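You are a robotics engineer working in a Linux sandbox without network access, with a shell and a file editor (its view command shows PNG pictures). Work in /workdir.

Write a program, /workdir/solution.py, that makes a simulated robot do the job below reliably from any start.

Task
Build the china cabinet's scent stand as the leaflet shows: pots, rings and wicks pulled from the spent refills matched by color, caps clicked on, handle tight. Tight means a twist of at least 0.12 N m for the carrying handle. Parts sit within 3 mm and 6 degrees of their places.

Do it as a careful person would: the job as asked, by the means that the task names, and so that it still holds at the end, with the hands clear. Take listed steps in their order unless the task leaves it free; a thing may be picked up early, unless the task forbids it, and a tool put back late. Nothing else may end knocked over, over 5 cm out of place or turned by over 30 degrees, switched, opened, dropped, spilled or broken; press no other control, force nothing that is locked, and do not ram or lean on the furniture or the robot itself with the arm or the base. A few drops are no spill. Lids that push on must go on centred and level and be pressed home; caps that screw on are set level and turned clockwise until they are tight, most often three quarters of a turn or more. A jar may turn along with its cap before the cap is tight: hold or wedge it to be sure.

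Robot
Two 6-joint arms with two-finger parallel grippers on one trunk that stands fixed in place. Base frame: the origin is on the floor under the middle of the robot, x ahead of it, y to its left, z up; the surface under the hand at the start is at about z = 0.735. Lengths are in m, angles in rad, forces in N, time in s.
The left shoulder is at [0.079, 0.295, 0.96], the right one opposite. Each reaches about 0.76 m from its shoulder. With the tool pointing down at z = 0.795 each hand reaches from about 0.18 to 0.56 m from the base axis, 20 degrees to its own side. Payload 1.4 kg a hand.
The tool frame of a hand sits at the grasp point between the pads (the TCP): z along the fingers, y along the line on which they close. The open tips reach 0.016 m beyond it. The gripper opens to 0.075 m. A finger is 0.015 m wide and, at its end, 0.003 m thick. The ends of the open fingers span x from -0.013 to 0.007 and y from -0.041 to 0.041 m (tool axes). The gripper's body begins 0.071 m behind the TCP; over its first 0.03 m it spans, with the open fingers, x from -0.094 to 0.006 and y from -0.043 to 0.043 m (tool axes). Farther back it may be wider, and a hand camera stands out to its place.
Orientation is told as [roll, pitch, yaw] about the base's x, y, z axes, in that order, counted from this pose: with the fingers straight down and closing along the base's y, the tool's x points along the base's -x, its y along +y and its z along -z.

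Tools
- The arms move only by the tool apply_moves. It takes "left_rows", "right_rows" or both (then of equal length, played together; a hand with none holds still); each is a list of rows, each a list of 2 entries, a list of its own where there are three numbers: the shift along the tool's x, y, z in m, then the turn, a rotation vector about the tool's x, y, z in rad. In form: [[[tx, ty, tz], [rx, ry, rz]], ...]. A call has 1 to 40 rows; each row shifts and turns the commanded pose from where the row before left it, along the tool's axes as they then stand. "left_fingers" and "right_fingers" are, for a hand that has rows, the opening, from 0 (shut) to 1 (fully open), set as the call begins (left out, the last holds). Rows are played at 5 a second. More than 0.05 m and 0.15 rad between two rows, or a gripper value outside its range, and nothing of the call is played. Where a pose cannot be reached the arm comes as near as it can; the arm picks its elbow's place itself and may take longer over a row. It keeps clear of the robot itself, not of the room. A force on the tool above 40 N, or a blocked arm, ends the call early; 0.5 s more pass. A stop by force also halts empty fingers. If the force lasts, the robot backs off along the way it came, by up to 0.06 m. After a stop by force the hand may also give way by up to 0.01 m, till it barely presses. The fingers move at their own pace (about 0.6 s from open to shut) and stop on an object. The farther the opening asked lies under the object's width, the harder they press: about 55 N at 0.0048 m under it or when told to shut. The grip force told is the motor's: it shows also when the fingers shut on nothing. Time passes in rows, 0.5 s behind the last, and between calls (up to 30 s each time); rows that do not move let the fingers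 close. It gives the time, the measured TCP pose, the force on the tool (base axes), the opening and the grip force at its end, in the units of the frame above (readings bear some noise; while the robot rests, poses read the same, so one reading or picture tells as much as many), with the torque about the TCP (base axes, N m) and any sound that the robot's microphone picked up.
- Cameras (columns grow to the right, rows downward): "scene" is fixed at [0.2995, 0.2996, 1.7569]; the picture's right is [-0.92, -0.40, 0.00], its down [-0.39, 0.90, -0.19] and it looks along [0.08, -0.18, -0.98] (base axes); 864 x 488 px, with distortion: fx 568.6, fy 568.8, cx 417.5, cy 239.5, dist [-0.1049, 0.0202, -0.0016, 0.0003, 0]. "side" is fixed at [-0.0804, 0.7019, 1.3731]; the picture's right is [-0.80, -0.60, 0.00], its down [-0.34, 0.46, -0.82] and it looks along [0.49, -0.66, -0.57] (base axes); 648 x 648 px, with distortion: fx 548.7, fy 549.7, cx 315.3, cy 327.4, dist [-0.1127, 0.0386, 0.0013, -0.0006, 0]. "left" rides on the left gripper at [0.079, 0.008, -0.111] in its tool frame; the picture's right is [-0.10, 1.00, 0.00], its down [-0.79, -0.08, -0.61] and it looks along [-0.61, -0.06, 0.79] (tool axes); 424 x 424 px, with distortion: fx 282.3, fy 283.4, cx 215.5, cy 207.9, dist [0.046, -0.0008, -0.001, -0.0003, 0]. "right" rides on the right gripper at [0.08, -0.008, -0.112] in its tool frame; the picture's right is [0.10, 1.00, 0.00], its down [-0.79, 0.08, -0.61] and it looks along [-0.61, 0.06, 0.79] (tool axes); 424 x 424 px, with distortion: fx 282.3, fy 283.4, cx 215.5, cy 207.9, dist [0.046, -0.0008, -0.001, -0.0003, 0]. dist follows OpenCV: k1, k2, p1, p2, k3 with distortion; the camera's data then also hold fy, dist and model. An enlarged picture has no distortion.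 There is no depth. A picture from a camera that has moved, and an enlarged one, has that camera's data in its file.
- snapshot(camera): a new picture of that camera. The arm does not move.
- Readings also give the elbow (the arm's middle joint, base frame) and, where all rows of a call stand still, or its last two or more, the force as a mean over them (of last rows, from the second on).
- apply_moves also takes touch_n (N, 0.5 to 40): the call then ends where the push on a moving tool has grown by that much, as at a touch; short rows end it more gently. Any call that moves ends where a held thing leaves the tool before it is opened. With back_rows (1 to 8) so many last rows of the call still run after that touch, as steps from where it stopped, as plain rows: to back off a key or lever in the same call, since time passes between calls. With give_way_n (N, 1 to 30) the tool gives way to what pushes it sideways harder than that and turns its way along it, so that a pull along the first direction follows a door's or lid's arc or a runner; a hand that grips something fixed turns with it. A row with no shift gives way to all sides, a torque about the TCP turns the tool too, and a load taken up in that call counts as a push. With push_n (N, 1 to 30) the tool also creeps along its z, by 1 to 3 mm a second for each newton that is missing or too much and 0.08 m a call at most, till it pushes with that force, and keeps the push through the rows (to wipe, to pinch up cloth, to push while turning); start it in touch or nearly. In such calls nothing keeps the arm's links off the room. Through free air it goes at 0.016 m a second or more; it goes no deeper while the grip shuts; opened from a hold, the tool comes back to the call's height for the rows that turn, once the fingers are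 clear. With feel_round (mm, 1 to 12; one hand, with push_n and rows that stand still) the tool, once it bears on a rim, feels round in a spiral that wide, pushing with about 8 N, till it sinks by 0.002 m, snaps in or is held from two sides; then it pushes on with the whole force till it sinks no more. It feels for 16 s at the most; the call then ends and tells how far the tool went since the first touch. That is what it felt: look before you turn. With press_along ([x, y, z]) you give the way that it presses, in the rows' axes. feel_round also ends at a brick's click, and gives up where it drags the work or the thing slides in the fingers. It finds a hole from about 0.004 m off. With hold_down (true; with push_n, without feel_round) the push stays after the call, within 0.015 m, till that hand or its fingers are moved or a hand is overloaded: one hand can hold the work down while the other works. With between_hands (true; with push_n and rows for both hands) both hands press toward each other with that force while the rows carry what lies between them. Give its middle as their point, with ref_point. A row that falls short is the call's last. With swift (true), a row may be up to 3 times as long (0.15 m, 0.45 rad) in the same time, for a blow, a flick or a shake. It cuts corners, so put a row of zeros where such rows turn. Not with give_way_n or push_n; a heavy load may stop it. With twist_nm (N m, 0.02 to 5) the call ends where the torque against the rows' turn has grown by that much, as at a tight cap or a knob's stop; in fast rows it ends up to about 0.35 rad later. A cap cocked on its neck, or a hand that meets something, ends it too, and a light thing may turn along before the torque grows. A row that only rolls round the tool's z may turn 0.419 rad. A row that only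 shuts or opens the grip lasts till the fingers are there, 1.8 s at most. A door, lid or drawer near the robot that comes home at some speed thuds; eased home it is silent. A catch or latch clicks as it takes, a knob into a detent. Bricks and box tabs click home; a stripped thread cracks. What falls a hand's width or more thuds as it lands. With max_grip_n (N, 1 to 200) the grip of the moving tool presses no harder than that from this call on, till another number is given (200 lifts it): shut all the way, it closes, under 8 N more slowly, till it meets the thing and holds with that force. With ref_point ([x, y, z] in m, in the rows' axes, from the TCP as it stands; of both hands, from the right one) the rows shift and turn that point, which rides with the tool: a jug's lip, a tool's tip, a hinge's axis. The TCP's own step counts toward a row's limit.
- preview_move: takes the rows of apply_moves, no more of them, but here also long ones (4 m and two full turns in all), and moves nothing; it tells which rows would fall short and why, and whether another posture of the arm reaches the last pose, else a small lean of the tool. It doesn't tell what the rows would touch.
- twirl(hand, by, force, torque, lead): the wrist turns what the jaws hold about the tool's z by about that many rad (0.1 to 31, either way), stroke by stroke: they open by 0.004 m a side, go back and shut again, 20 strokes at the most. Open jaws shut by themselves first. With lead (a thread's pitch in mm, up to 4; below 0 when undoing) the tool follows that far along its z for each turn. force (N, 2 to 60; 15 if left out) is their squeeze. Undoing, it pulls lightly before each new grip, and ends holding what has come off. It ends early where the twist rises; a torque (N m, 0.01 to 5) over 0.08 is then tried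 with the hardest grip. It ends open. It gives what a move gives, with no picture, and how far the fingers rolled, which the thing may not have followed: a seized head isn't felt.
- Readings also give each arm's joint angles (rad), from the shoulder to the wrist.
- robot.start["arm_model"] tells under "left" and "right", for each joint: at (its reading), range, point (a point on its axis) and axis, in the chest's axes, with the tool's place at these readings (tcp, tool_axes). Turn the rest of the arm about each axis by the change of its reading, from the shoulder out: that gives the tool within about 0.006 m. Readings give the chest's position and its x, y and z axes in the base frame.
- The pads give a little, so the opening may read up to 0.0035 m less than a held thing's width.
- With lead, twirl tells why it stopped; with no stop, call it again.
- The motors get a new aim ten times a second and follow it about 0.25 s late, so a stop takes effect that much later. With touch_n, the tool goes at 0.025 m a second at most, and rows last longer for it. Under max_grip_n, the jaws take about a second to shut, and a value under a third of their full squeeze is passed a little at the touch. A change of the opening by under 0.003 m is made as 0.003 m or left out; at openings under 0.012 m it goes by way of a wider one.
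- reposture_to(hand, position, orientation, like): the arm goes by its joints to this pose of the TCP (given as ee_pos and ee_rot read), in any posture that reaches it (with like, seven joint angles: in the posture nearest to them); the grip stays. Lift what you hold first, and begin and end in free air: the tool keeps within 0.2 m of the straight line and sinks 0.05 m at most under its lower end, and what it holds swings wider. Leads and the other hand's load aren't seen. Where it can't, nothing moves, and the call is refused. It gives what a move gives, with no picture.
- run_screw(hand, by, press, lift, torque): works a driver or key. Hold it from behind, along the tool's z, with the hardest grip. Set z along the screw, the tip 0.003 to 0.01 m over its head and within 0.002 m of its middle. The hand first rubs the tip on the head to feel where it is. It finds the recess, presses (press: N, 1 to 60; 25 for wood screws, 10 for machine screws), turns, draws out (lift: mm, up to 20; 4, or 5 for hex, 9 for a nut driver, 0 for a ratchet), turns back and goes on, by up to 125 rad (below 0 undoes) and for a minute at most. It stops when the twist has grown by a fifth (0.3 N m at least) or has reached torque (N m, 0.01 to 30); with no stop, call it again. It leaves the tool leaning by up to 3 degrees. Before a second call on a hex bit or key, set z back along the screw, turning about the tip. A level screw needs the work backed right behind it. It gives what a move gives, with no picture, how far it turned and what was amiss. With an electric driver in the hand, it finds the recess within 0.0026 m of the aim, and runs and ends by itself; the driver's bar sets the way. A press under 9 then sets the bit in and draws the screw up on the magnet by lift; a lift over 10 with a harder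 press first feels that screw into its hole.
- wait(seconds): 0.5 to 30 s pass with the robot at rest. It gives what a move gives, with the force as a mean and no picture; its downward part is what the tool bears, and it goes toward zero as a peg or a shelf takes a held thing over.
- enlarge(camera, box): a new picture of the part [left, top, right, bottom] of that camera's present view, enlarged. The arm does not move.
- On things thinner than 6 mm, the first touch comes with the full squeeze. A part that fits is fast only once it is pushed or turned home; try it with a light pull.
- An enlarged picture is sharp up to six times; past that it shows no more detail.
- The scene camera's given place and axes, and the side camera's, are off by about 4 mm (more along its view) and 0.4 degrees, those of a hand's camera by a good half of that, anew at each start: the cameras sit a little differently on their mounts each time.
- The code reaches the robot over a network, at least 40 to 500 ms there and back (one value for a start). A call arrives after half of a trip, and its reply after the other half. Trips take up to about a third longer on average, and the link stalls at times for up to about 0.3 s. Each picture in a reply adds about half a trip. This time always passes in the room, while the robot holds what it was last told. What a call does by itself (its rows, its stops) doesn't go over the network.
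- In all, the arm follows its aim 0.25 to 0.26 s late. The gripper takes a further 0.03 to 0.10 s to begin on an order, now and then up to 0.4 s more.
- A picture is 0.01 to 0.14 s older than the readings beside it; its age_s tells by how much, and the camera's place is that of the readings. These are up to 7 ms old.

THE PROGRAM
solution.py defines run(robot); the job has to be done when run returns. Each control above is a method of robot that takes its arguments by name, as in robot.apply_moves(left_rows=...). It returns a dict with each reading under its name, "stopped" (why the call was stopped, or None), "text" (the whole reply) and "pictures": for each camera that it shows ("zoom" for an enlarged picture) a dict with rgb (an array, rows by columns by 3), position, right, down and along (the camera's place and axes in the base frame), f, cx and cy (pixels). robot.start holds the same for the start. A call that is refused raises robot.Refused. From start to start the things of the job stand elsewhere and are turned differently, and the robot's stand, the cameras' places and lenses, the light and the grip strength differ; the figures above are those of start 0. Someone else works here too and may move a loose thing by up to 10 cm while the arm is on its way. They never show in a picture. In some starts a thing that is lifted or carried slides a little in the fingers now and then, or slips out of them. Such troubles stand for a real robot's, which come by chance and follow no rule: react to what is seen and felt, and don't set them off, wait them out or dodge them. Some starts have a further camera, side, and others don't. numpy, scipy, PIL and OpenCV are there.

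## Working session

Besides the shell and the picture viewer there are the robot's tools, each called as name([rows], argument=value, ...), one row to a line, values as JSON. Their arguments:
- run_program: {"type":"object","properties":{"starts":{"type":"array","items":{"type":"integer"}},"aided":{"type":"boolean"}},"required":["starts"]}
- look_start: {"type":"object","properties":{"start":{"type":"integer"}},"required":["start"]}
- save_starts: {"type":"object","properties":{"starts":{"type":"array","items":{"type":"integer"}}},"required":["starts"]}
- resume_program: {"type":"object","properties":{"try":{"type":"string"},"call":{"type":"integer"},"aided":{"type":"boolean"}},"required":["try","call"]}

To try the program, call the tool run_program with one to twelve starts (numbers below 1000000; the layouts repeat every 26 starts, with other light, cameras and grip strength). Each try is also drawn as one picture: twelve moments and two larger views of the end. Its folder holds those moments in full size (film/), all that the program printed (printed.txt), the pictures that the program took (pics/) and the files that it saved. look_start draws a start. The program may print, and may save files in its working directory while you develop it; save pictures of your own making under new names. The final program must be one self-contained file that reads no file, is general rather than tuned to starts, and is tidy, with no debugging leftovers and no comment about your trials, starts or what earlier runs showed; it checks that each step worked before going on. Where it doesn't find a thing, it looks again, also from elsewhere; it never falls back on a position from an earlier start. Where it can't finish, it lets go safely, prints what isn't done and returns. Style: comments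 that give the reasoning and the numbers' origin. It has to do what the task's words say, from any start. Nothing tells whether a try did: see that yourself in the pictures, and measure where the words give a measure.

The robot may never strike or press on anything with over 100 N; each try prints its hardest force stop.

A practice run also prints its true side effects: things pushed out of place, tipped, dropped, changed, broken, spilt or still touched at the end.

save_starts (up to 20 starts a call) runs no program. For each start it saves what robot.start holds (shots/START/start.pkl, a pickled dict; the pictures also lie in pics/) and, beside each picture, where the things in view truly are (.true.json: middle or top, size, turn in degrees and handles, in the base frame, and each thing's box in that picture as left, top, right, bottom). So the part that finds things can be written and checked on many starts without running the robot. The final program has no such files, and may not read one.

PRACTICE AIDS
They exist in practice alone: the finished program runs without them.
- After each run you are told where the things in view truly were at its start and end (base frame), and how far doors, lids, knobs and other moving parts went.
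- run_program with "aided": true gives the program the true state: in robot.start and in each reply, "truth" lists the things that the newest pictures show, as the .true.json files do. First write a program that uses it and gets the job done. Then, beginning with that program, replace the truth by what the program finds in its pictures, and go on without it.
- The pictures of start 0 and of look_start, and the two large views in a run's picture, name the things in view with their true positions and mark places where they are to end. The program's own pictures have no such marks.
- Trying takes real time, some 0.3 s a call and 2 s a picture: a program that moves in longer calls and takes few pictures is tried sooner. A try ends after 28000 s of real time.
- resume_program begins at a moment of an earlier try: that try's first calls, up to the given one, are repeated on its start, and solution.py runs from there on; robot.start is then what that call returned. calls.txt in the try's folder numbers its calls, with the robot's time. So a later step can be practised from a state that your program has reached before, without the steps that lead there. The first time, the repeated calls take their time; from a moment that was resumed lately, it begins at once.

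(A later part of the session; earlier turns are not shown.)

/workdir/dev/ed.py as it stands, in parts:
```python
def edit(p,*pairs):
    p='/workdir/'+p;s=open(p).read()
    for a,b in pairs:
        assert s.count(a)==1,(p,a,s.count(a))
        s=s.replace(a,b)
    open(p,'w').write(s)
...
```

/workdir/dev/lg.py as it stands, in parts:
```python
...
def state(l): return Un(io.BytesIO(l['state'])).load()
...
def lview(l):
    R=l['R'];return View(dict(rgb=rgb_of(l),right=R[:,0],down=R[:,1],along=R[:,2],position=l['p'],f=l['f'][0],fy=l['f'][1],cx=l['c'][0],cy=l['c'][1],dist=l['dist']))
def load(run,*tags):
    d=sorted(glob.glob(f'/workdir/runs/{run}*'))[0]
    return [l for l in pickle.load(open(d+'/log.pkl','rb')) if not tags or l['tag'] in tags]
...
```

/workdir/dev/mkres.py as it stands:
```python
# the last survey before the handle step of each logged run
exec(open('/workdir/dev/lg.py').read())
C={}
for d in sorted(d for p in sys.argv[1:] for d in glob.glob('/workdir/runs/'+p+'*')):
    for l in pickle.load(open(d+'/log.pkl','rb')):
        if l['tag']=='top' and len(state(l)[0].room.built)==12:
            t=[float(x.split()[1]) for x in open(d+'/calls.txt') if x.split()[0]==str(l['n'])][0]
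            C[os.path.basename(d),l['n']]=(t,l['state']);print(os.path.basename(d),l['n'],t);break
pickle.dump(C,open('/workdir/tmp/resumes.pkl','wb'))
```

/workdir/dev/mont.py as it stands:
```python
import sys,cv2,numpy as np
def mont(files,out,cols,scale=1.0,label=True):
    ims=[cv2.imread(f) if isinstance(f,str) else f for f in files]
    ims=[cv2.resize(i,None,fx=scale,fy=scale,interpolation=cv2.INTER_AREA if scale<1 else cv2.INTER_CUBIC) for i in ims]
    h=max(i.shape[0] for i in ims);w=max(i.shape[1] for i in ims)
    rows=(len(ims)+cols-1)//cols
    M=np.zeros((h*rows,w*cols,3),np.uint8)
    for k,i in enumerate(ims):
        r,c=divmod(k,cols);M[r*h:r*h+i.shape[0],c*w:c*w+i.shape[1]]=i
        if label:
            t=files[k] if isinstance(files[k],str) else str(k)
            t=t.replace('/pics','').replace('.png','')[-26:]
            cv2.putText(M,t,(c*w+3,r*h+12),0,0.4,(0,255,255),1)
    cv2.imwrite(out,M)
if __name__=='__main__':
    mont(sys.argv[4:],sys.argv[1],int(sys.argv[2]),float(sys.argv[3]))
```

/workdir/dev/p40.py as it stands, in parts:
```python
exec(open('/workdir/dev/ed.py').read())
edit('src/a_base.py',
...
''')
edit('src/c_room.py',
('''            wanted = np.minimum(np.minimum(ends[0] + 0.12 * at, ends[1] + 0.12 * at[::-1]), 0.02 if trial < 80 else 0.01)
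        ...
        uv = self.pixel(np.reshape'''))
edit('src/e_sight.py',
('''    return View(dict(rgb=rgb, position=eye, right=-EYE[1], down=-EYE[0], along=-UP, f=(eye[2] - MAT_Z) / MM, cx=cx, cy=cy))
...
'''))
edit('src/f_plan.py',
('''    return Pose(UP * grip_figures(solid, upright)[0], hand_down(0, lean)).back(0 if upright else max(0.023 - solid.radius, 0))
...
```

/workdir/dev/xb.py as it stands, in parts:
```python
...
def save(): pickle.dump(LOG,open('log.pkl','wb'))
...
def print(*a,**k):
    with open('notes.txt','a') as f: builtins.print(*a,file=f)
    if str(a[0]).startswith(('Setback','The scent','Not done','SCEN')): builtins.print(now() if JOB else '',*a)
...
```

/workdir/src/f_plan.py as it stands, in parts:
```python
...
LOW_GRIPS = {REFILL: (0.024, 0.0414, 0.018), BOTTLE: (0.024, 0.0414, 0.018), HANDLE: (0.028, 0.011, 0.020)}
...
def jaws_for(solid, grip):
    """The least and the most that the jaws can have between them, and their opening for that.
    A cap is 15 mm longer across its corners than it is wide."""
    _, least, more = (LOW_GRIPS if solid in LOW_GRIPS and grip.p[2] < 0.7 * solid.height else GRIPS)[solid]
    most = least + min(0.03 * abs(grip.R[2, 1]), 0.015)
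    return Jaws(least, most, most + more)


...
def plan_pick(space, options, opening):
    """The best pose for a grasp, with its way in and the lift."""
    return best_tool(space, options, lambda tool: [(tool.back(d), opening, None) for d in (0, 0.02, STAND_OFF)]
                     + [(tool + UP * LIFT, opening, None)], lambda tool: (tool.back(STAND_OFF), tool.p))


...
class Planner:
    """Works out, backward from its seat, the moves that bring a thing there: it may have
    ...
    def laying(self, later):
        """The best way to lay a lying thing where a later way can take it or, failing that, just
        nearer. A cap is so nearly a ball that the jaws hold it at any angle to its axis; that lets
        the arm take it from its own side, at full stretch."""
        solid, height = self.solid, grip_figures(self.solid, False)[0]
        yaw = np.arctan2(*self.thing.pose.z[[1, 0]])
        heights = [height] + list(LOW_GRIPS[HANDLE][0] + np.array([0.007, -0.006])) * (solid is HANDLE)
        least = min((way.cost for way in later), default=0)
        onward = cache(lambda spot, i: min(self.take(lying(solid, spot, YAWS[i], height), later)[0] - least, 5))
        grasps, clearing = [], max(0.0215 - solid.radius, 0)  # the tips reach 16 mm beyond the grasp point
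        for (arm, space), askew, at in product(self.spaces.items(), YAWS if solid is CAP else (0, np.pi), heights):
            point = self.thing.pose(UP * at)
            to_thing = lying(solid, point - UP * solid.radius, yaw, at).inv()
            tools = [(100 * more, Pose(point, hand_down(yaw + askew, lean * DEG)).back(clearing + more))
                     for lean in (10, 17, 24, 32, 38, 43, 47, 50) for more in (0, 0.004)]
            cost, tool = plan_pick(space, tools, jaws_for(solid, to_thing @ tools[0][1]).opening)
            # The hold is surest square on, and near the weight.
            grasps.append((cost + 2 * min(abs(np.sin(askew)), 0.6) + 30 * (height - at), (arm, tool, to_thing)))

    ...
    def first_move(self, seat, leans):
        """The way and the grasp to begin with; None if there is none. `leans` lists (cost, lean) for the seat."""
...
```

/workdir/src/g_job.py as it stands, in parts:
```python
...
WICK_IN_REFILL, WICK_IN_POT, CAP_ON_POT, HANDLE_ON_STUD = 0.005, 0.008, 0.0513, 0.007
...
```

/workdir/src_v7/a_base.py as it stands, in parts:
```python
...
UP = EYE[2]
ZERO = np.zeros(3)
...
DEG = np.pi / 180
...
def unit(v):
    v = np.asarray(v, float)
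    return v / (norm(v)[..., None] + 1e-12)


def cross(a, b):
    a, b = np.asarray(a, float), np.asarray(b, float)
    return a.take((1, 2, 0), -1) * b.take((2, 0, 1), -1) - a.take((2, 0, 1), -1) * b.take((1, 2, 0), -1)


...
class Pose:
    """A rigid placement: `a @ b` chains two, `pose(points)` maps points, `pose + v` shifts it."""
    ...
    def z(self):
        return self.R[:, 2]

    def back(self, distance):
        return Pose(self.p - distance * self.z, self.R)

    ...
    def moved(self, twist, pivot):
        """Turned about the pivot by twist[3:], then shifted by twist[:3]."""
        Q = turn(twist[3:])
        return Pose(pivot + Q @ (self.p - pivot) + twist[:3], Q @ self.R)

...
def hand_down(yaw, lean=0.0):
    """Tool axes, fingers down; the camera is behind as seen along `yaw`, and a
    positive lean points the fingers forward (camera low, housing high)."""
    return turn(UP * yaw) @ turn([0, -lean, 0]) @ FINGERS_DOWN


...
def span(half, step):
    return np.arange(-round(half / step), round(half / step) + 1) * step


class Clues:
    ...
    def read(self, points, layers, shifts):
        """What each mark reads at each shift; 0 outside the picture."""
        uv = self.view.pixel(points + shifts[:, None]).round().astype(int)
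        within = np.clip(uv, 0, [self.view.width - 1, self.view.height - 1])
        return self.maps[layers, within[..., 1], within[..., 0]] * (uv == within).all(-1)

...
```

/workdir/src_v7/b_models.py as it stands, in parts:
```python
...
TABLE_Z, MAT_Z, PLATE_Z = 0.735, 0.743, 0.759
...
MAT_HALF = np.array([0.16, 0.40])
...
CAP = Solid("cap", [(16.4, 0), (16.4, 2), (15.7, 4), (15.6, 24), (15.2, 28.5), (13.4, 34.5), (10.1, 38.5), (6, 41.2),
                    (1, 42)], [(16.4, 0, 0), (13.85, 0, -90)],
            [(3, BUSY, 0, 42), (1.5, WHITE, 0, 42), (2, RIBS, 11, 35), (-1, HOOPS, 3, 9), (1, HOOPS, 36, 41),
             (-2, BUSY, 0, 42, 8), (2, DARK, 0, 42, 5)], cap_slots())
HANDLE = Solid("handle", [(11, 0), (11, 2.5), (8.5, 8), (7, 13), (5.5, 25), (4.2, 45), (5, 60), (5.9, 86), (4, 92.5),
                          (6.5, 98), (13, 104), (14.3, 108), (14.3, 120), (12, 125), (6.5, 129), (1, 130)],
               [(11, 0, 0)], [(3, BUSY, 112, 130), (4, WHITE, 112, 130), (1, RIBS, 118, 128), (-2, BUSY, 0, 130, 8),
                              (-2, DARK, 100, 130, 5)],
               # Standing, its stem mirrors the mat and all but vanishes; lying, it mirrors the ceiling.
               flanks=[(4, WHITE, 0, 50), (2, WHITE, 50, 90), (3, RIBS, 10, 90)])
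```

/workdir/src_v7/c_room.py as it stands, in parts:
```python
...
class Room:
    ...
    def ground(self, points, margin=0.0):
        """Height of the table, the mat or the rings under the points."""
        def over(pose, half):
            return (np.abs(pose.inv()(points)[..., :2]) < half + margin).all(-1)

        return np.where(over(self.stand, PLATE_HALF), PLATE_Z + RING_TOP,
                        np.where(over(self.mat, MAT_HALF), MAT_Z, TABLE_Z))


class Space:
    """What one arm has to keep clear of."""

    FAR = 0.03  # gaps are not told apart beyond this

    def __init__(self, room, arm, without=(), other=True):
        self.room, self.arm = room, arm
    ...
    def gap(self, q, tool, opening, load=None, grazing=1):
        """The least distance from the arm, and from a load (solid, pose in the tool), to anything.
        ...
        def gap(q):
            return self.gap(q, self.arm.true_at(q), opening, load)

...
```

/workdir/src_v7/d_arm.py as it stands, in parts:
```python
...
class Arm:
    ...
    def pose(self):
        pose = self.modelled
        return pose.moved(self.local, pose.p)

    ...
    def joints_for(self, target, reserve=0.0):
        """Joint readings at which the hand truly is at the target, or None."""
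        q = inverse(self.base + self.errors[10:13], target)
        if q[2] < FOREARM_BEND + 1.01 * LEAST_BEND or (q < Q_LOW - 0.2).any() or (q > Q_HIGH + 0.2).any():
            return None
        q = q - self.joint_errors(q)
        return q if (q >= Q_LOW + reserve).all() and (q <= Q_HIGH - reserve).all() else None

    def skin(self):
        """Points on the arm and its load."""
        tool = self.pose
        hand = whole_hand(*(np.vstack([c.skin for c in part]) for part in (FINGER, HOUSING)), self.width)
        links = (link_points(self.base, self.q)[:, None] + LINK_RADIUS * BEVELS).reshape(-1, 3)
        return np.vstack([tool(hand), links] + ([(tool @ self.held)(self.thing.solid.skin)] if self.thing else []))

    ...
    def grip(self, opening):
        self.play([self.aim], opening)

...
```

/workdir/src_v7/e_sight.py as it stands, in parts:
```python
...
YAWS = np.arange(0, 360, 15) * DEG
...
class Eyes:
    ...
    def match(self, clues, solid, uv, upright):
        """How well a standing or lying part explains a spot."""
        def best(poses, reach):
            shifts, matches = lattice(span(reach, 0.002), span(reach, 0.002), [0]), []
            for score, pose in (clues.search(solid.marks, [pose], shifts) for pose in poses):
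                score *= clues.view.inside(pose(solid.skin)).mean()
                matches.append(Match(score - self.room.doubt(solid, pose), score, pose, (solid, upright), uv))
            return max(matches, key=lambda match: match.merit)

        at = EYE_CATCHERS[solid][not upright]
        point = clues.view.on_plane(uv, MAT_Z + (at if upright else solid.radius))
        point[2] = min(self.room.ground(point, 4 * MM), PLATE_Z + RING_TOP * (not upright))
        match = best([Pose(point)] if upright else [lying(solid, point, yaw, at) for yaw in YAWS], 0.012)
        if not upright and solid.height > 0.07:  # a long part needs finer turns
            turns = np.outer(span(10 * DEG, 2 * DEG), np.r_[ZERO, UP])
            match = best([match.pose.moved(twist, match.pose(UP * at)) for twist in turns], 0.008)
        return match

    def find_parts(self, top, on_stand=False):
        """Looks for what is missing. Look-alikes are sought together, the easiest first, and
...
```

```bash
cd /workdir && cut -c1-230 runs/045_start228/notes.txt | grep -v "survey\|check stand" | head -60; cat dev/cl.py dev/tops.py
```

```text
SCEN from ('038_start228', 712) 1311.7 1311.7
[   6 t 1313 r    9 c   3] plan handle left cost 1.5 at [0.6115 0.0505 0.808 ] rest [0.4673 0.1988 0.857 ]
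[   9 t 1325 r   17 c   3]   close left handle  score 0.88 share 0.73/137 moved [0.7 0.6 0.1] [ 0.   0.2 -0. ] est-true [-2.8  4.1  0.1] tilt 0.2/0 yaw -7/0.0
[  15 t 1333 r   25 c   3] clasp left handle lean 42 w 0.0278
SCEN topple 0 0 foot [0.6091 0.0529 0.7763]
SCEN lies [('carrying han', [0.603, 0.046, 0.809], 12, -1.0)]
SCEN seen (array([0.5902, 0.0467, 0.808 ]), array([-0., -0.,  1.]))
[  30 t 1352 r   60 c  10] plan handle left cost 0.2 at [0.5902 0.0467 0.808 ] rest None
[  33 t 1369 r   70 c  11]   close left handle  score 0.57 share 0.39/181 moved [-0.   4.1 -0.4] [ 0.3 -0.5  0. ] est-true [-12.8   4.8  -1.4] tilt 0.6/12 yaw -152/-1.0
Setback: the handle is not where it was.
[  46 t 1398 r  102 c  19]   close right handle  score 0.63 share 0.50/153 moved [10.3  4.2  2.3] [  0.7   0.1 -22.6] est-true [ 64.4 -84.2 -49.4] tilt 89.3/12 yaw 95/-1.0
[  47 t 1398 r  104 c  20]   close right handle  score 0.69 share 0.54/138 moved [4.3 0.6 1.8] [  8.4   4.5 -10.6] est-true [ 58.3 -87.7 -49.9] tilt 80.5/12 yaw 107/-1.0
[  47 t 1398 r  104 c  20] rake right handle [ 0.6571 -0.0423  0.7573] [ 0.6613 -0.0417  0.7591] [ 0.6715  0.2899 -0.682 ]
[  57 t 1413 r  130 c  27] plan handle left cost 0.2 at [0.5902 0.0478 0.808 ] rest None
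[  60 t 1430 r  141 c  28]   close left handle  score 0.64 share 0.48/157 moved [-0.1  2.7 -0.2] [ 1.7 -0.7  0. ] est-true [-12.9   4.5  -1.2] tilt 1.8/12 yaw -112/-1.0
[  63 t 1435 r  147 c  28] clasp left handle lean 33 w 0.0282
SCEN lifted handle at 0.114 believed tilt 1 [('carrying han', [0.6, 0.047, 0.844], 11, -1.0)]
[  67 t 1442 r  158 c  28]   stand left moved [ 0.1 -2.8 -0.5]
[  68 t 1442 r  160 c  28]   close left handle held score 0.66 share 0.44/155 moved [-0.1  0.  -0.5] [ 0.1 -0.2  0. ] est-true [-8.3 -2.7 -0.3] tilt 0.3/11 yaw 53/28.0
[  70 t 1445 r  164 c  29]   stand left moved [ 0.4 -0.9 -0.2]
[  76 t 1453 r  174 c  29] above left handle lean 33 miss [-0.5  0.3 12.9]
[  80 t 1457 r  179 c  29] lowered handle height 1.2 miss [ 0.2 -0.4]
[  81 t 1461 r  186 c  29] stroke turned 120 stops 0 T [ 0.   -0.01  0.02]
Setback: the fingers miss the handle.
[  95 t 1490 r  214 c  32]   stand left moved [ 0.3 -0.4  0. ]
Setback: the fingers miss the handle.
Setback: the handle is out of reach.
Setback: the handle is out of reach.
Setback: the handle is out of reach.
Setback: the handle is out of reach.
Setback: the handle is out of reach.
Setback: the handle is out of reach.
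Setback: the handle is out of reach.
Setback: the handle is out of reach.
Setback: the handle is out of reach.
Setback: the handle is out of reach.
Setback: the handle is out of reach.
Setback: the handle is out of reach.
Setback: the handle is out of reach.
Not done: handle
# cl.py run cols scale n1 n2 ... : close looks with the fit drawn
exec(open('/workdir/dev/lg.py').read())
run,cols,scale=sys.argv[1:4];ns=[int(x) for x in sys.argv[4:]]
ims=[]
for l in load(run,'close','stand'):
    if l['n'] in ns:
        v=lview(l)
        if l['tag']=='close':
            st=state(l);im=draw(v,medges(st[2].solid.close_edges,Pose(*l['fit']),v)) if not os.environ.get('RAW') else v.rgb[...,::-1].copy()
        else:
            eyes,arm=state(l);E=medges(eyes.stand_model,eyes.room.stand,v);ok=eyes.unhidden(arm)(v,E)
            im=draw(v,E[ok],im=draw(v,E[~ok],col=(0,0,255),rad=.6))
        ims.append(label(im,f"{l['n']} {l.get('name','')}"))
mont(ims,'/workdir/pics/m1.png',int(cols),float(scale),False)
# tops.py run x y half n... : crops of the logged overviews round a point
exec(open('/workdir/dev/lg.py').read())
run=sys.argv[1];x,y,h=map(float,sys.argv[2:5]);ns=[int(a) for a in sys.argv[5:]];ims=[]
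for l in load(run,'top'):
    if l['n'] in ns:
        v=lview(l);u=v.pixel([x,y,MAT_Z]).astype(int);k=int(h*1000)
        ims.append(label(cv2.resize(v.rgb[max(u[1]-k,0):u[1]+k,max(u[0]-k,0):u[0]+k,::-1],(480,480),interpolation=cv2.INTER_CUBIC),str(l['n'])))
mont(ims,'/workdir/pics/m2.png',3,1,False)
```

```bash
cd /workdir && python3 dev/cl.py 045 3 0.9 33 60 68 && python3 dev/tops.py 045 0.54 0.05 0.15 $(grep -a "survey" runs/045_start228/notes.txt | sed 's/^\[ *\([0-9]*\).*/\1/' | sed -n '2p;5p;6p') && python3 -c "
from PIL import Image
a=Image.open('/workdir/pics/m1.png');b=Image.open('/workdir/pics/m2.png');print(a.size,b.size)
b=b.resize((a.width,int(b.height*a.width/b.width)))
w=Image.new('RGB',(a.width,a.height+b.height));w.paste(a,(0,0));w.paste(b,(0,a.height));w.save('/workdir/pics/m3.png')"
```

```text
(1146, 382) (1440, 480)
```

View /workdir/pics/m3.png

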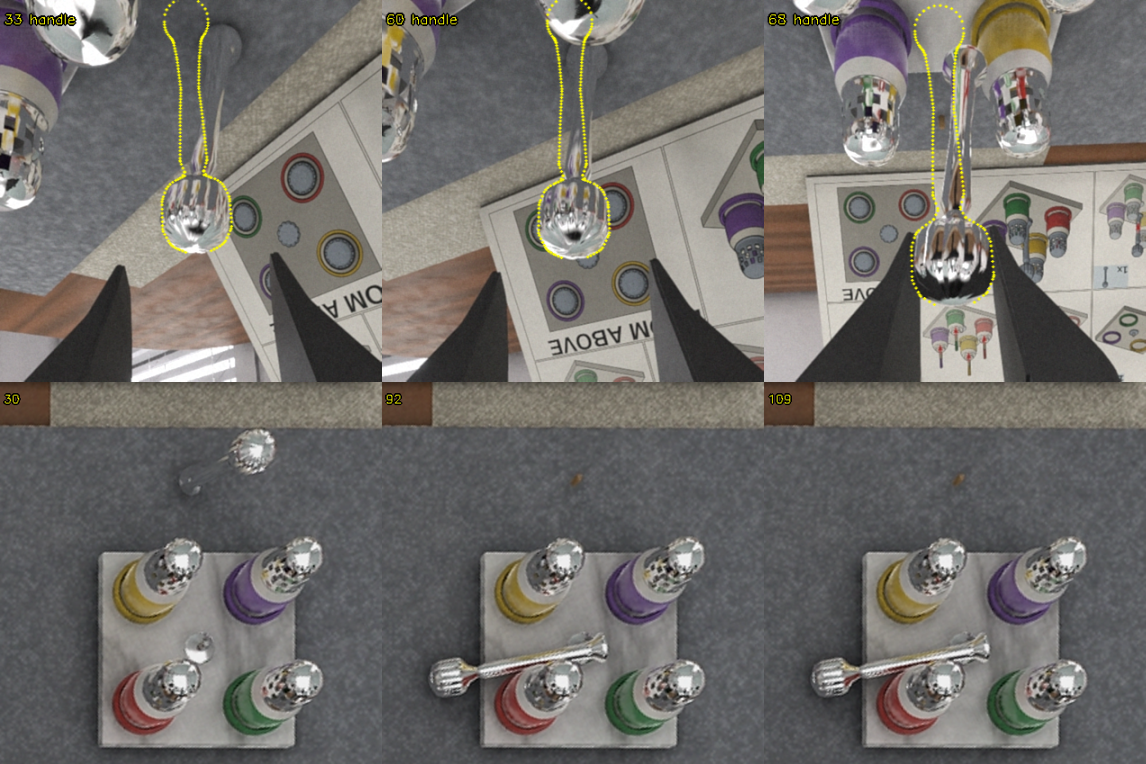

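```bash
cd /workdir && cat > dev/q49.py <<'E'
"""Replays a survey and the planning that follows: q49.py run n"""
exec(open('/workdir/dev/lg.py').read())
import time
l=[l for l in load(sys.argv[1],'top') if l['n']==int(sys.argv[2])][0]
eyes,=state(l);r=eyes.room;r.refuted=[];r.shunned=[]
eyes.find_parts(lview(l));h=[t for t in r.loose if t.solid is HANDLE][0]
print('seen',h.middle,h.pose.z,[ (t['centre'],t['tilt'],t['yaw']) for t in l['truth'] if 'handle' in t['name']])
yw=np.arctan2(*h.pose.z[[1,0]])
for at in (.114,.035,.022):
  for arm in eyes.arms:
    sp=Space(r,arm,[h],other=False)
    for sk in (0,np.pi):
        out=[]
        for lean in (0,10,17,24,32,38,43,50):
            t=Pose(h.pose(UP*at),hand_down(yw+sk,lean*DEG)).back(.007);q=arm.joints_for(t,.02)
            out.append('-' if q is None else f'{sp.gap(q,t,.0486 if at>.1 else .031)*1e3:.0f}/{plan_pick(sp,[(0,t)],.0486 if at>.1 else .031)[0]:.1f}')
        print(at,arm.name,round(sk),out)
t0=time.time();P=Planner(r,eyes.arms,h);m=P.first_move(r.stand+UP*HANDLE_ON_STUD,[(0,20*DEG),(0,27*DEG),(0,33*DEG)]);print(m and (m[0].cost,m[0].arm.name,m[0].grip.p,m[0].rest and m[0].rest.p),time.time()-t0)
E
OMP_NUM_THREADS=1 python3 dev/q49.py 045 109; cat runs/0[34]*/notes.txt | grep -a "close .* handle" | awk '{h=($0~/held/)?"held":"free"; for(i=1;i<=NF;i++){if($i=="share"){split($(i+1),a,"/");s=a[1]} if($i=="score")c=$(i+1)}; print h,s,c}' | sort | awk '{k[$1]=k[$1]" "$2"/"$3} END{for(i in k) print i,k[i]}'
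```

```text
seen [0.4663 0.0964 0.7573] [-0.1908  0.9816  0.    ] [([0.465, 0.101, 0.769], 102, -180.0)]
0.114 left 0 ['-', '-', '-', '-', '-', '-', '-', '-']
0.114 left 3 ['-12/inf', '-11/inf', '-11/inf', '-9/inf', '-4/inf', '-13/inf', '-13/inf', '-13/inf']
0.114 right 0 ['-', '-', '-', '-', '-', '-', '-12/inf', '-14/inf']
0.114 right 3 ['-', '-', '-', '-', '-', '-', '-', '-']
0.035 left 0 ['-', '-', '-', '-', '-', '-', '-', '-']
0.035 left 3 ['-18/inf', '-19/inf', '-19/inf', '-20/inf', '-20/inf', '-20/inf', '-20/inf', '-20/inf']
0.035 right 0 ['-', '-', '-', '-20/inf', '-20/inf', '-20/inf', '-20/inf', '-20/inf']
0.035 right 3 ['-', '-', '-', '-', '-', '-', '-', '-']
0.022 left 0 ['-', '-', '-', '-', '-', '-', '-', '-']
0.022 left 3 ['-18/inf', '-19/inf', '-19/inf', '-20/inf', '-20/inf', '-20/inf', '-20/inf', '-20/inf']
0.022 right 0 ['-', '-', '-', '-20/inf', '-20/inf', '-20/inf', '-20/inf', '-20/inf']
0.022 right 3 ['-', '-', '-', '-', '-', '-', '-', '-']
None 0.48062658309936523
free  0.26/0.64 0.35/0.60 0.36/0.52 0.38/0.54 0.38/0.69 0.39/0.57 0.40/0.72 0.40/0.75 0.43/0.63 0.43/0.71 0.43/0.74 0.44/0.71 0.44/0.71 0.45/0.71 0.45/0.75 0.47/0.85 0.48/0.64 0.48/0.77 0.49/0.77 0.49/0.77 0.50/0.63 0.50/0.76 0.51/0.71 0.51/0.81 0.51/0.83 0.51/0.84 0.52/0.85 0.53/0.66 0.53/0.71 0.54/0.69 0.55/0.74 0.55/0.83 0.56/0.65 0.56/0.67 0.56/0.68 0.57/0.76 0.58/0.68 0.58/0.89 0.58/0.94 0.59/0.64 0.59/0.66 0.59/0.73 0.59/0.75 0.59/0.90 0.60/0.72 0.60/0.75 0.60/0.80 0.60/0.95 0.61/0.70 0.61/0.70 0.61/0.81 0.62/0.86 0.62/0.92 0.63/0.78 0.63/0.94 0.64/0.70 0.64/0.72 0.64/0.87 0.64/0.89 0.65/0.68 0.65/0.89 0.66/0.85 0.68/0.79 0.68/0.79 0.68/0.85 0.68/0.88 0.68/0.88 0.69/0.76 0.69/0.82 0.69/0.84 0.69/0.89 0.69/0.90 0.70/0.79 0.70/0.88 0.70/0.88 0.70/0.88 0.70/0.88 0.71/0.80 0.71/0.89 0.71/0.94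 0.72/0.72 0.72/0.87 0.73/0.78 0.73/0.85 0.73/0.88 0.76/0.88 0.77/0.87 0.78/0.94 0.79/0.88 0.85/0.95
held  0.44/0.66 0.49/0.74 0.49/0.78 0.50/0.73 0.54/0.81 0.55/0.80 0.56/0.88 0.57/0.87 0.57/0.88 0.58/0.87 0.59/0.79 0.59/0.80 0.59/0.87 0.60/0.76 0.60/0.80 0.60/0.86 0.60/0.89 0.61/0.82 0.61/0.84 0.61/0.85 0.62/0.86 0.62/0.91 0.63/0.89 0.64/0.85 0.65/0.77 0.66/0.77 0.66/0.85 0.66/0.86 0.66/0.86 0.67/0.82 0.68/0.85 0.68/0.89 0.68/0.94 0.69/0.92 0.70/0.88 0.70/0.89 0.70/0.90 0.72/0.91 0.72/0.93 0.73/0.82 0.73/0.87 0.73/0.91 0.75/0.90 0.75/0.91 0.77/0.89 0.77/0.91 0.82/0.93
```

```bash
cd /workdir && python3 - <<'E'
exec(open('dev/ed.py').read())
edit('src/f_plan.py',
('''    A cap is 15 mm longer across its corners than it is wide."""''','''    Across its corners a cap is 15 mm longer than it is wide, and the handle's knob 4 mm."""'''),
("    most = least + min(0.03 * abs(grip.R[2, 1]), 0.015)\n","    most = least + min(0.03 * abs(grip.R[2, 1]), 0.015 if solid is CAP else 0.004)\n"),
('''        nearer. A cap is so nearly a ball that the jaws hold it at any angle to its axis; that lets
        the arm take it from its own side, at full stretch."""''','''        nearer. A cap and the handle's knob are so nearly balls that the jaws hold them askew; that
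        lets the arm take them from its own side, at full stretch, or from beside an obstacle."""'''),
('''        heights = [height] + list(LOW_GRIPS[HANDLE][0] + np.array([0.007, -0.006])) * (solid is HANDLE)
''','''        holds = [(height, askew) for askew in YAWS if abs(np.sin(askew)) < {CAP: 2, HANDLE: 0.9}.get(solid, 0.1)]
        if solid is HANDLE:
            holds += product(LOW_GRIPS[HANDLE][0] + np.array([0.007, -0.006]), (0, np.pi))
'''),
("        for (arm, space), askew, at in product(self.spaces.items(), YAWS if solid is CAP else (0, np.pi), heights):",
 "        for (arm, space), (at, askew) in product(self.spaces.items(), holds):"))
edit('dev/e37.py',("*12*DEG","*19*DEG"))
E
OMP_NUM_THREADS=1 python3 dev/q49.py 045 109 | tail -1; python3 dev/mkres.py 038; echo "['t2',(0,0),(8,0),(-22,0),(35,0),(180,0),(150,0),(-12,0),(16,0)]" > tmp/scen.txt; dev/b.sh e37.py
```

```text
(np.float64(0.4451243173280288), 'left', array([-0.0057, -0.0011,  0.1183]), array([0.4635, 0.201 , 0.763 ])) 1.0867831707000732
038_start203 737 1186.5
038_start205 642 1107.2
038_start210 830 1506.3
038_start217 716 1149.9
038_start221 1005 1554.6
038_start223 799 1301.7
038_start228 712 1311.7
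038_start233 762 1190.1
```

```bash
cd /workdir && ls runs | tail -3 && cat tmp/scen.txt && ls tmp | grep "^t2" ; grep -c "def topple" solution.py; diff <(cat src_v7/[a-g]_*.py) <(cat src/[a-g]_*.py) | head -80
```

```text
044_start270
044_start271
045_start228
['t2',(0,0),(8,0),(-22,0),(35,0),(180,0),(150,0),(-12,0),(16,0)]
1
1440c1440,1441
< BODY_GRIP = (0.024, 0.0414, 0.018)
---
> # The same lower down: a fallen refill may rest on its top, and a fallen handle's knob may lie between the pots.
> LOW_GRIPS = {REFILL: (0.024, 0.0414, 0.018), BOTTLE: (0.024, 0.0414, 0.018), HANDLE: (0.028, 0.011, 0.020)}
1460,1461c1461
<     """A fallen refill may rest on its top, so it is taken by its body."""
<     return GRIPS[solid] if upright or solid not in (REFILL, BOTTLE) else BODY_GRIP
---
>     return (GRIPS if upright or solid not in (REFILL, BOTTLE) else LOW_GRIPS)[solid]
1473,1475c1473,1475
<     A cap is 15 mm longer across its corners than it is wide."""
<     _, least, more = grip_figures(solid, upright=grip.p[2] > 0.7 * solid.height)
<     most = least + min(0.03 * abs(grip.R[2, 1]), 0.015)
---
>     Across its corners a cap is 15 mm longer than it is wide, and the handle's knob 4 mm."""
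>     _, least, more = (LOW_GRIPS if solid in LOW_GRIPS and grip.p[2] < 0.7 * solid.height else GRIPS)[solid]
>     most = least + min(0.03 * abs(grip.R[2, 1]), 0.015 if solid is CAP else 0.004)
1600,1601c1600,1601
<         nearer. A cap is so nearly a ball that the jaws hold it at any angle to its axis; that lets
<         the arm take it from its own side, at full stretch."""
---
>         nearer. A cap and the handle's knob are so nearly balls that the jaws hold them askew; that
>         lets the arm take them from its own side, at full stretch, or from beside an obstacle."""
1604,1605c1604,1606
<         point = self.thing.pose(UP * height)
<         pose = lying(solid, point - UP * solid.radius, yaw, height)
---
>         holds = [(height, askew) for askew in YAWS if abs(np.sin(askew)) < {CAP: 2, HANDLE: 0.9}.get(solid, 0.1)]
>         if solid is HANDLE:
>             holds += product(LOW_GRIPS[HANDLE][0] + np.array([0.007, -0.006]), (0, np.pi))
1609c1610,1612
<         for (arm, space), askew in product(self.spaces.items(), YAWS if solid is CAP else (0, np.pi)):
---
>         for (arm, space), (at, askew) in product(self.spaces.items(), holds):
>             point = self.thing.pose(UP * at)
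>             to_thing = lying(solid, point - UP * solid.radius, yaw, at).inv()
1611,1613c1614,1617
<                      for lean in (10, 24, 32, 38, 43, 47, 50) for more in (0, 0.004)]
<             cost, tool = plan_pick(space, tools, jaws_for(solid, pose.inv() @ tools[0][1]).opening)
<             grasps.append((cost + 2 * min(abs(np.sin(askew)), 0.6), (arm, tool)))  # square on, the hold is surest
---
>                      for lean in (10, 17, 24, 32, 38, 43, 47, 50) for more in (0, 0.004)]
>             cost, tool = plan_pick(space, tools, jaws_for(solid, to_thing @ tools[0][1]).opening)
>             # The hold is surest square on, and near the weight.
>             grasps.append((cost + 2 * min(abs(np.sin(askew)), 0.6) + 30 * (height - at), (arm, tool, to_thing)))
1616,1617c1620,1621
<             arm, tool = grasp
<             grip = pose.inv() @ tool
---
>             arm, tool, to_thing = grasp
>             grip = to_thing @ tool
1820c1824
<         was, now = (pose(UP * grip_figures(thing.solid, expected.upright)[0]) for pose in (expected.pose, thing.pose))
---
>         was, now = (pose(UP * expected.pose.inv()(tool.p)[2]) for pose in (expected.pose, thing.pose))
2058c2062
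<         self.clasp(helper, refill, errand, BODY_GRIP[1], BODY_GRIP[1])
---
>         self.clasp(helper, refill, errand, LOW_GRIPS[REFILL][1], LOW_GRIPS[REFILL][1])
```

resume_program(try="038_start205", call=642, aided=true)

```text
start 205: the program ran to its end; ended at 1399 s after 128 calls; force stops 0; side effects: none; picture: runs/046_start205/film.png
truly, at the start (base frame, m): yellow scent pot middle [0.307, 0.037, 0.773], turned 21.0 degrees; yellow wick middle [0.365, 0.332, 0.788], turned -99.0 degrees; purple scent pot middle [0.349, 0.253, 0.773], turned -99.0 degrees; purple wick middle [0.365, -0.138, 0.788], turned -93.0 degrees; red scent pot middle [0.435, -0.048, 0.773], turned -90.0 degrees; red wick middle [0.44, 0.427, 0.788], turned -87.0 degrees; green scent pot middle [0.436, 0.222, 0.773], turned -159.0 degrees; green wick middle [0.44, -0.233, 0.788], turned -81.0 degrees; pierced cap middle [0.606, 0.288, 0.759], turned 53.0 degrees; pierced cap middle [0.554, 0.023, 0.759], turned -111.0 degrees; pierced cap middle [0.604, 0.337, 0.759], turned 171.0 degrees; pierced cap middle [0.46, -0.109, 0.759], turned -100.0 degrees; carrying handle middle [0.565, 0.097, 0.808], turned 0.0 degrees; lilac refill bottle middle [0.365, -0.138, 0.773], turned -93.0 degrees; pine refill bottle middle [0.44, -0.233, 0.773], turned -81.0 degrees; lemon refill bottle middle [0.365, 0.332, 0.773], turned -99.0 degrees
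truly, at the end (base frame, m): yellow scent pot middle [0.476, 0.14, 0.789], turned 43.0 degrees; yellow wick middle [0.476, 0.141, 0.807], turned -135.0 degrees; purple scent pot middle [0.473, 0.055, 0.789], turned -113.0 degrees; purple wick middle [0.472, 0.055, 0.807], turned -64.0 degrees; red scent pot middle [0.39, 0.143, 0.789], turned -79.0 degrees; red wick middle [0.391, 0.142, 0.807], turned -138.0 degrees; green scent pot middle [0.388, 0.057, 0.789], turned 175.0 degrees; green wick middle [0.387, 0.058, 0.807], turned -48.0 degrees; pierced cap middle [0.39, 0.143, 0.832], turned 94.0 degrees; pierced cap middle [0.388, 0.057, 0.832], turned -176.0 degrees; pierced cap middle [0.473, 0.055, 0.832], turned 64.0 degrees; pierced cap middle [0.476, 0.14, 0.832], turned 148.0 degrees; carrying handle middle [0.431, 0.099, 0.827], turned 164.0 degrees; lemon refill bottle middle [0.363, 0.332, 0.773], turned -99.0 degrees; cherry refill bottle middle [0.441, 0.429, 0.773], turned -87.0 degrees; pine refill bottle middle [0.44, -0.231, 0.773], turned -82.0 degrees
 SCEN from ('038_start205', 642) 1107.2 1107.2
[  11 t 1123 r 1464 c   4] SCEN topple 0 0 foot [0.5644 0.0887 0.7723]
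[  15 t 1129 r 1472 c   4] SCEN lies [('carrying han', [0.485, 0.102, 0.767], 83, 61.0)]
[  23 t 1139 r 1491 c  12] SCEN seen (array([0.4893, 0.095 , 0.7805]), array([-0.9336,  0.3584,  0.    ]))
[  33 t 1165 r 1520 c  16] SCEN lifted handle at 0.114 believed tilt 95 [('carrying han', [0.48, 0.104, 0.799], 82, 60.0)]
[  54 t 1206 r 1573 c  26] SCEN lifted handle at 0.121 believed tilt 91 [('carrying han', [0.523, 0.309, 0.789], 88, 60.0)]
[  73 t 1243 r 1631 c  35] SCEN lifted handle at 0.114 believed tilt 1 [('carrying han', [0.482, 0.297, 0.839], 1, 152.0)]
[ 128 t 1397 r 1908 c  39] The scent stand is built.
```

```bash
cd /workdir && cut -c1-220 runs/046_start205/notes.txt | grep -v "survey\|check stand\|stroke" | head -50; python3 dev/cl.py 046 3 0.9 $(grep -a "close" runs/046_start205/notes.txt | sed 's/^\[ *\([0-9]*\).*/\1/' | sed -n '2,4p')
```

```text
SCEN from ('038_start205', 642) 1107.2 1107.2
[   4 t 1109 r 1449 c   3] plan handle left cost 0.1 at [0.5689 0.0867 0.808 ] rest None
[   7 t 1118 r 1456 c   4]   close left handle  score 0.87 share 0.74/202 moved [ 0.2  0.3 -0. ] [ 0.2  0.4 -0. ] est-true [ 4.  -9.9 -0. ] tilt 0.4/0 yaw -27/0.0
[  10 t 1122 r 1461 c   4] clasp left handle lean 28 w 0.0279
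SCEN topple 0 0 foot [0.5644 0.0887 0.7723]
SCEN lies [('carrying han', [0.485, 0.102, 0.767], 83, 61.0)]
SCEN seen (array([0.4893, 0.095 , 0.7805]), array([-0.9336,  0.3584,  0.    ]))
[  23 t 1139 r 1493 c  14] plan handle left cost 1.1 at [0.4893 0.095  0.7805] rest [0.4842 0.3252 0.7644]
[  26 t 1156 r 1506 c  15]   close left handle  score 0.75 share 0.45/128 moved [-9.2 -4.5 -1. ] [ 0.6  1.6 -1.1] est-true [ -4.9 -11.4  12.5] tilt 88.3/83 yaw 158/61.0
[  27 t 1156 r 1508 c  16]   close left handle  score 0.83 share 0.56/108 moved [-3.8 -7.2 -1.1] [-2.3 -6.  -6.1] est-true [  0.5 -14.2  12.4] tilt 96.4/83 yaw 153/61.0
[  31 t 1163 r 1515 c  16] clasp left handle lean 10 w 0.0315
SCEN lifted handle at 0.114 believed tilt 95 [('carrying han', [0.48, 0.104, 0.799], 82, 60.0)]
[  38 t 1177 r 1538 c  17] down left handle [0.5803 0.262  0.7706]
[  42 t 1181 r 1550 c  25] plan handle left cost 1.8 at [0.5394 0.2964 0.7573] rest [0.4836 0.3008 0.8637]
[  45 t 1195 r 1561 c  25]   close left handle  score 0.75 share 0.65/136 moved [-1.5  3.  -1.3] [-0.7 -1.3 -0.1] est-true [  9.9 -10.6  -0. ] tilt 91.5/88 yaw 152/60.0
[  46 t 1195 r 1563 c  26]   close left handle  score 0.75 share 0.56/70 moved [-3.4  5.6 -6.2] [2.5 4.7 1.6] est-true [ 8.  -8.  -4.9] tilt 84.7/88 yaw 154/60.0
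[  52 t 1204 r 1570 c  26] clasp left handle lean 50 w 0.0271
SCEN lifted handle at 0.121 believed tilt 91 [('carrying han', [0.523, 0.309, 0.789], 88, 60.0)]
[  56 t 1213 r 1584 c  27]   close left handle held score 0.77 share 0.47/40 moved [-0.7  2.  -0.2] [ 1.   0.1 -0.1] est-true [ 2.2 -4.1 -8.3] tilt 3.4/2 yaw -77/152.0
[  60 t 1219 r 1593 c  27] down left handle [0.4856 0.2992 0.743 ]
[  64 t 1223 r 1612 c  34] plan handle left cost 0.0 at [0.4891 0.2862 0.808 ] rest None
[  67 t 1236 r 1622 c  35]   close left handle  score 0.67 share 0.55/188 moved [-0.3  2.8 -0. ] [ 0.5  0.1 -0. ] est-true [ 2.8 -8.  -0. ] tilt 0.5/0 yaw -81/152.0
[  71 t 1241 r 1627 c  35] clasp left handle lean 20 w 0.0279
SCEN lifted handle at 0.114 believed tilt 1 [('carrying han', [0.482, 0.297, 0.839], 1, 152.0)]
[  75 t 1247 r 1637 c  35]   stand left moved [-1.  -1.1 -0.1]
[  76 t 1247 r 1639 c  36]   close left handle held score 0.86 share 0.59/167 moved [-0.3 -0.  -0.6] [-0.1  0.2  0. ] est-true [ 3.9 -9.2  0.3] tilt 0.6/1 yaw -14/164.0
[  78 t 1251 r 1643 c  36]   stand left moved [-0.2 -1.  -0.4]
[  84 t 1257 r 1651 c  36] above left handle lean 20 miss [-0.6  0.3 12.8]
[  88 t 1261 r 1656 c  36] lowered handle height 0.5 miss [-0.3 -0.7]
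[ 118 t 1384 r 1885 c  37] STOP left [-0.52    0.597   1.426   1.031  -0.3242 -1.199 ] 40 [-0.4611  0.531   1.5687  0.7821  0.2084  0.5608] ['stopped in row 13 (left hand): the torque grew by the amount asked; the comman
[ 122 t 1390 r 1897 c  37] STOP left [-0.52    0.724   1.227   1.344  -0.3212 -1.878 ] 40 [-0.4625  0.528   1.5744  0.7718  0.1959  0.5206] ['stopped in row 3 (left hand): the torque grew by the amount asked; the command
The scent stand is built.
```

View /workdir/pics/m1.png

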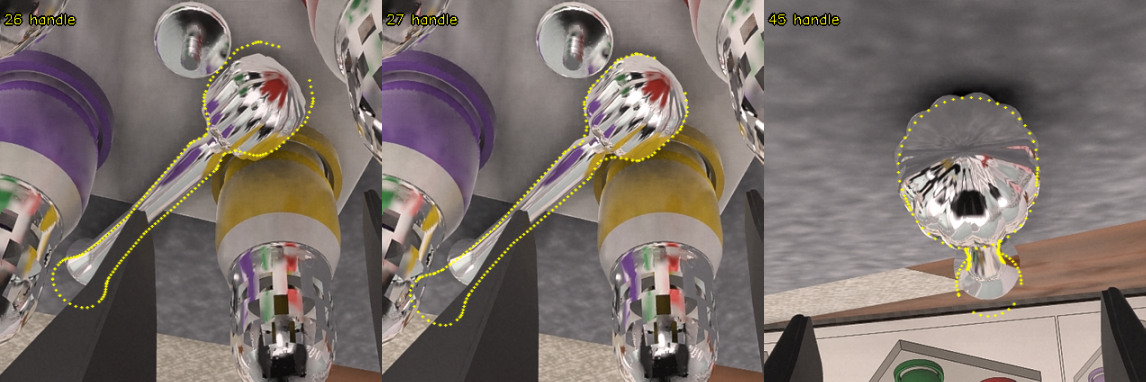

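```bash
cd /workdir && python3 - <<'E'
exec(open('dev/ed.py').read())
edit('src/c_room.py',
('''                        np.where(over(self.mat, MAT_HALF), MAT_Z, TABLE_Z))
''','''                        np.where(over(self.mat, MAT_HALF), MAT_Z, TABLE_Z))

    def resting(self, solid, pose):
        """Where a lying part comes to rest, tipped over the edge of the plate or the mat as far as its weight sinks."""
        weight, across = pose(solid.skin.mean(0)), unit(cross(UP, pose.z))
        poses = [pose.moved(np.r_[ZERO, tilt * across], weight) for tilt in span(18 * DEG, 1.5 * DEG)]
        rises = [(np.minimum(self.ground(skin), PLATE_Z) - skin[:, 2]).max() for skin in (p(solid.skin) for p in poses)]
        return poses[np.argmin(rises)] + UP * min(rises)
'''))
edit('src/e_sight.py',
('''            match = best([match.pose.moved(twist, match.pose(UP * at)) for twist in turns], 0.008)
''','''            poses = [match.pose.moved(twist, match.pose(UP * at)) for twist in turns]
            match = best([self.room.resting(solid, pose) for pose in poses] if solid is HANDLE else poses, 0.008)
'''))
E
for a in "045 109" "046 23" "046 42"; do OMP_NUM_THREADS=1 python3 dev/q49.py $a | sed -n '1p;$p'; done; dev/b.sh e37.py
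```

```text
seen [0.4646 0.0962 0.7665] [-0.156   0.9846 -0.0785] [([0.465, 0.101, 0.769], 102, -180.0)]
(np.float64(0.442881527132169), 'left', array([-0.0061, -0.001 ,  0.1177]), array([0.464 , 0.2007, 0.7634])) 1.3921434879302979
seen [0.4901 0.0886 0.7663] [-0.9339  0.3216  0.1564] [([0.485, 0.102, 0.767], 83, 61.0)]
(np.float64(1.1237967531215012), 'left', array([-0.0071, -0.    ,  0.0233]), array([0.564 , 0.2801, 0.7644])) 1.896181583404541
seen [0.5394 0.2964 0.7561] [-0.8826  0.4693  0.0262] [([0.528, 0.31, 0.756], 88, 60.0)]
(np.float64(1.7594878931798754), 'left', array([0.0056, 0.    , 0.1207]), array([0.4836, 0.3008, 0.8637])) 0.317141056060791
```

```bash
cd /workdir && echo "['t3',(0,0),(-22,0),(180,0),(35,0),(8,0),(150,0),(-12,0),(20,0)]" > tmp/scen.txt
```

```text
(no output)
```

resume_program(try="038_start205", call=642, aided=true)

```text
start 205: the program ran to its end; ended at 1394 s after 120 calls; force stops 0; side effects: none; picture: runs/047_start205/film.png
truly, at the start (base frame, m): yellow scent pot middle [0.307, 0.037, 0.773], turned 21.0 degrees; yellow wick middle [0.365, 0.332, 0.788], turned -99.0 degrees; purple scent pot middle [0.349, 0.253, 0.773], turned -99.0 degrees; purple wick middle [0.365, -0.138, 0.788], turned -93.0 degrees; red scent pot middle [0.435, -0.048, 0.773], turned -90.0 degrees; red wick middle [0.44, 0.427, 0.788], turned -87.0 degrees; green scent pot middle [0.436, 0.222, 0.773], turned -159.0 degrees; green wick middle [0.44, -0.233, 0.788], turned -81.0 degrees; pierced cap middle [0.606, 0.288, 0.759], turned 53.0 degrees; pierced cap middle [0.554, 0.023, 0.759], turned -111.0 degrees; pierced cap middle [0.604, 0.337, 0.759], turned 171.0 degrees; pierced cap middle [0.46, -0.109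, 0.759], turned -100.0 degrees; carrying handle middle [0.565, 0.097, 0.808], turned 0.0 degrees; lilac refill bottle middle [0.365, -0.138, 0.773], turned -93.0 degrees; pine refill bottle middle [0.44, -0.233, 0.773], turned -81.0 degrees; lemon refill bottle middle [0.365, 0.332, 0.773], turned -99.0 degrees
truly, at the end (base frame, m): yellow scent pot middle [0.474, 0.14, 0.789], turned 44.0 degrees; yellow wick middle [0.474, 0.14, 0.807], turned -135.0 degrees; purple scent pot middle [0.473, 0.054, 0.789], turned -112.0 degrees; purple wick middle [0.472, 0.055, 0.807], turned -62.0 degrees; red scent pot middle [0.388, 0.14, 0.789], turned -77.0 degrees; red wick middle [0.389, 0.139, 0.807], turned -137.0 degrees; green scent pot middle [0.388, 0.055, 0.789], turned 176.0 degrees; green wick middle [0.387, 0.055, 0.807], turned -46.0 degrees; pierced cap middle [0.388, 0.14, 0.832], turned 96.0 degrees; pierced cap middle [0.388, 0.055, 0.832], turned -174.0 degrees; pierced cap middle [0.473, 0.054, 0.832], turned 66.0 degrees; pierced cap middle [0.474, 0.14, 0.832], turned 149.0 degrees; carrying handle middle [0.43, 0.097, 0.827], turned -165.0 degrees; lemon refill bottle middle [0.363, 0.332, 0.773], turned -99.0 degrees; cherry refill bottle middle [0.441, 0.429, 0.773], turned -87.0 degrees; pine refill bottle middle [0.44, -0.231, 0.773], turned -82.0 degrees
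 SCEN from ('038_start205', 642) 1107.2 1107.2
[  11 t 1124 r   24 c   3] SCEN topple 0 0 foot [0.5637 0.0887 0.7714]
[  15 t 1129 r   32 c   3] SCEN lies [('carrying han', [0.486, 0.106, 0.767], 82, 70.0)]
[  23 t 1139 r   54 c  13] SCEN seen (array([0.4902, 0.0936, 0.7662]), array([-0.9624,  0.2222,  0.1564]))
[  32 t 1165 r   85 c  17] SCEN lifted handle at 0.025 believed tilt 80 [('carrying han', [0.49, 0.101, 0.8], 76, 73.0)]
[  50 t 1206 r  154 c  28] SCEN lifted handle at 0.121 believed tilt 84 [('carrying han', [0.525, 0.307, 0.788], 87, 58.0)]
[  69 t 1245 r  220 c  39] SCEN lifted handle at 0.113 believed tilt 1 [('carrying han', [0.479, 0.309, 0.84], 1, -177.0)]
[ 120 t 1392 r  529 c  43] The scent stand is built.
```

resume_program(try="038_start205", call=642, aided=true)

```text
start 205: the program ran to its end; ended at 1516 s after 162 calls; force stops 0; side effects: none; picture: runs/048_start205/film.png
truly, at the start (base frame, m): yellow scent pot middle [0.307, 0.037, 0.773], turned 21.0 degrees; yellow wick middle [0.365, 0.332, 0.788], turned -99.0 degrees; purple scent pot middle [0.349, 0.253, 0.773], turned -99.0 degrees; purple wick middle [0.365, -0.138, 0.788], turned -93.0 degrees; red scent pot middle [0.435, -0.048, 0.773], turned -90.0 degrees; red wick middle [0.44, 0.427, 0.788], turned -87.0 degrees; green scent pot middle [0.436, 0.222, 0.773], turned -159.0 degrees; green wick middle [0.44, -0.233, 0.788], turned -81.0 degrees; pierced cap middle [0.606, 0.288, 0.759], turned 53.0 degrees; pierced cap middle [0.554, 0.023, 0.759], turned -111.0 degrees; pierced cap middle [0.604, 0.337, 0.759], turned 171.0 degrees; pierced cap middle [0.46, -0.109, 0.759], turned -100.0 degrees; carrying handle middle [0.565, 0.097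, 0.808], turned 0.0 degrees; lilac refill bottle middle [0.365, -0.138, 0.773], turned -93.0 degrees; pine refill bottle middle [0.44, -0.233, 0.773], turned -81.0 degrees; lemon refill bottle middle [0.365, 0.332, 0.773], turned -99.0 degrees
truly, at the end (base frame, m): yellow scent pot middle [0.52, 0.266, 0.764], turned 68.0 degrees; yellow wick middle [0.502, 0.273, 0.761], turned -152.0 degrees; purple scent pot middle [0.473, 0.054, 0.789], turned -112.0 degrees; purple wick middle [0.472, 0.055, 0.807], turned -62.0 degrees; red scent pot middle [0.388, 0.14, 0.789], turned -77.0 degrees; red wick middle [0.389, 0.14, 0.807], turned -137.0 degrees; green scent pot middle [0.388, 0.055, 0.789], turned 176.0 degrees; green wick middle [0.387, 0.055, 0.807], turned -47.0 degrees; pierced cap middle [0.388, 0.14, 0.832], turned 96.0 degrees; pierced cap middle [0.388, 0.055, 0.832], turned -174.0 degrees; pierced cap middle [0.473, 0.054, 0.832], turned 66.0 degrees; pierced cap middle [0.481, 0.283, 0.761], turned -22.0 degrees; carrying handle middle [0.43, 0.097, 0.827], turned -99.0 degrees; lemon refill bottle middle [0.363, 0.332, 0.773], turned -99.0 degrees; cherry refill bottle middle [0.404, 0.458, 0.773], turned -110.0 degrees; pine refill bottle middle [0.44, -0.231, 0.773], turned -82.0 degrees
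 SCEN from ('038_start205', 642) 1107.2 1107.2
[  11 t 1123 r   20 c   3] SCEN topple -22 0 foot [0.5644 0.0888 0.7726]
[  15 t 1129 r   30 c   3] SCEN lies [('carrying han', [0.488, 0.103, 0.767], 82, -73.0)]
[  23 t 1139 r   52 c  15] SCEN seen (array([0.4913, 0.0945, 0.7662]), array([-0.9624,  0.2222,  0.1564]))
[  32 t 1167 r   78 c  18] SCEN lifted handle at 0.024 believed tilt 82 [('carrying han', [0.491, 0.104, 0.798], 80, -67.0)]
[  53 t 1210 r  149 c  33] SCEN lifted handle at 0.12 believed tilt 87 [('carrying han', [0.519, 0.306, 0.786], 87, -111.0)]
[  74 t 1265 r  236 c  55] SCEN lifted handle at 0.107 believed tilt 88 [('carrying han', [0.574, 0.378, 0.79], 88, -178.0)]
[  94 t 1317 r  300 c  70] SCEN lifted handle at 0.12 believed tilt 92 [('carrying han', [0.335, -0.187, 0.792], 88, 7.0)]
[ 112 t 1361 r  370 c  82] SCEN lifted handle at 0.114 believed tilt 1 [('carrying han', [0.426, -0.048, 0.839], 1, -158.0)]
[ 162 t 1515 r  673 c  87] The scent stand is built.
```

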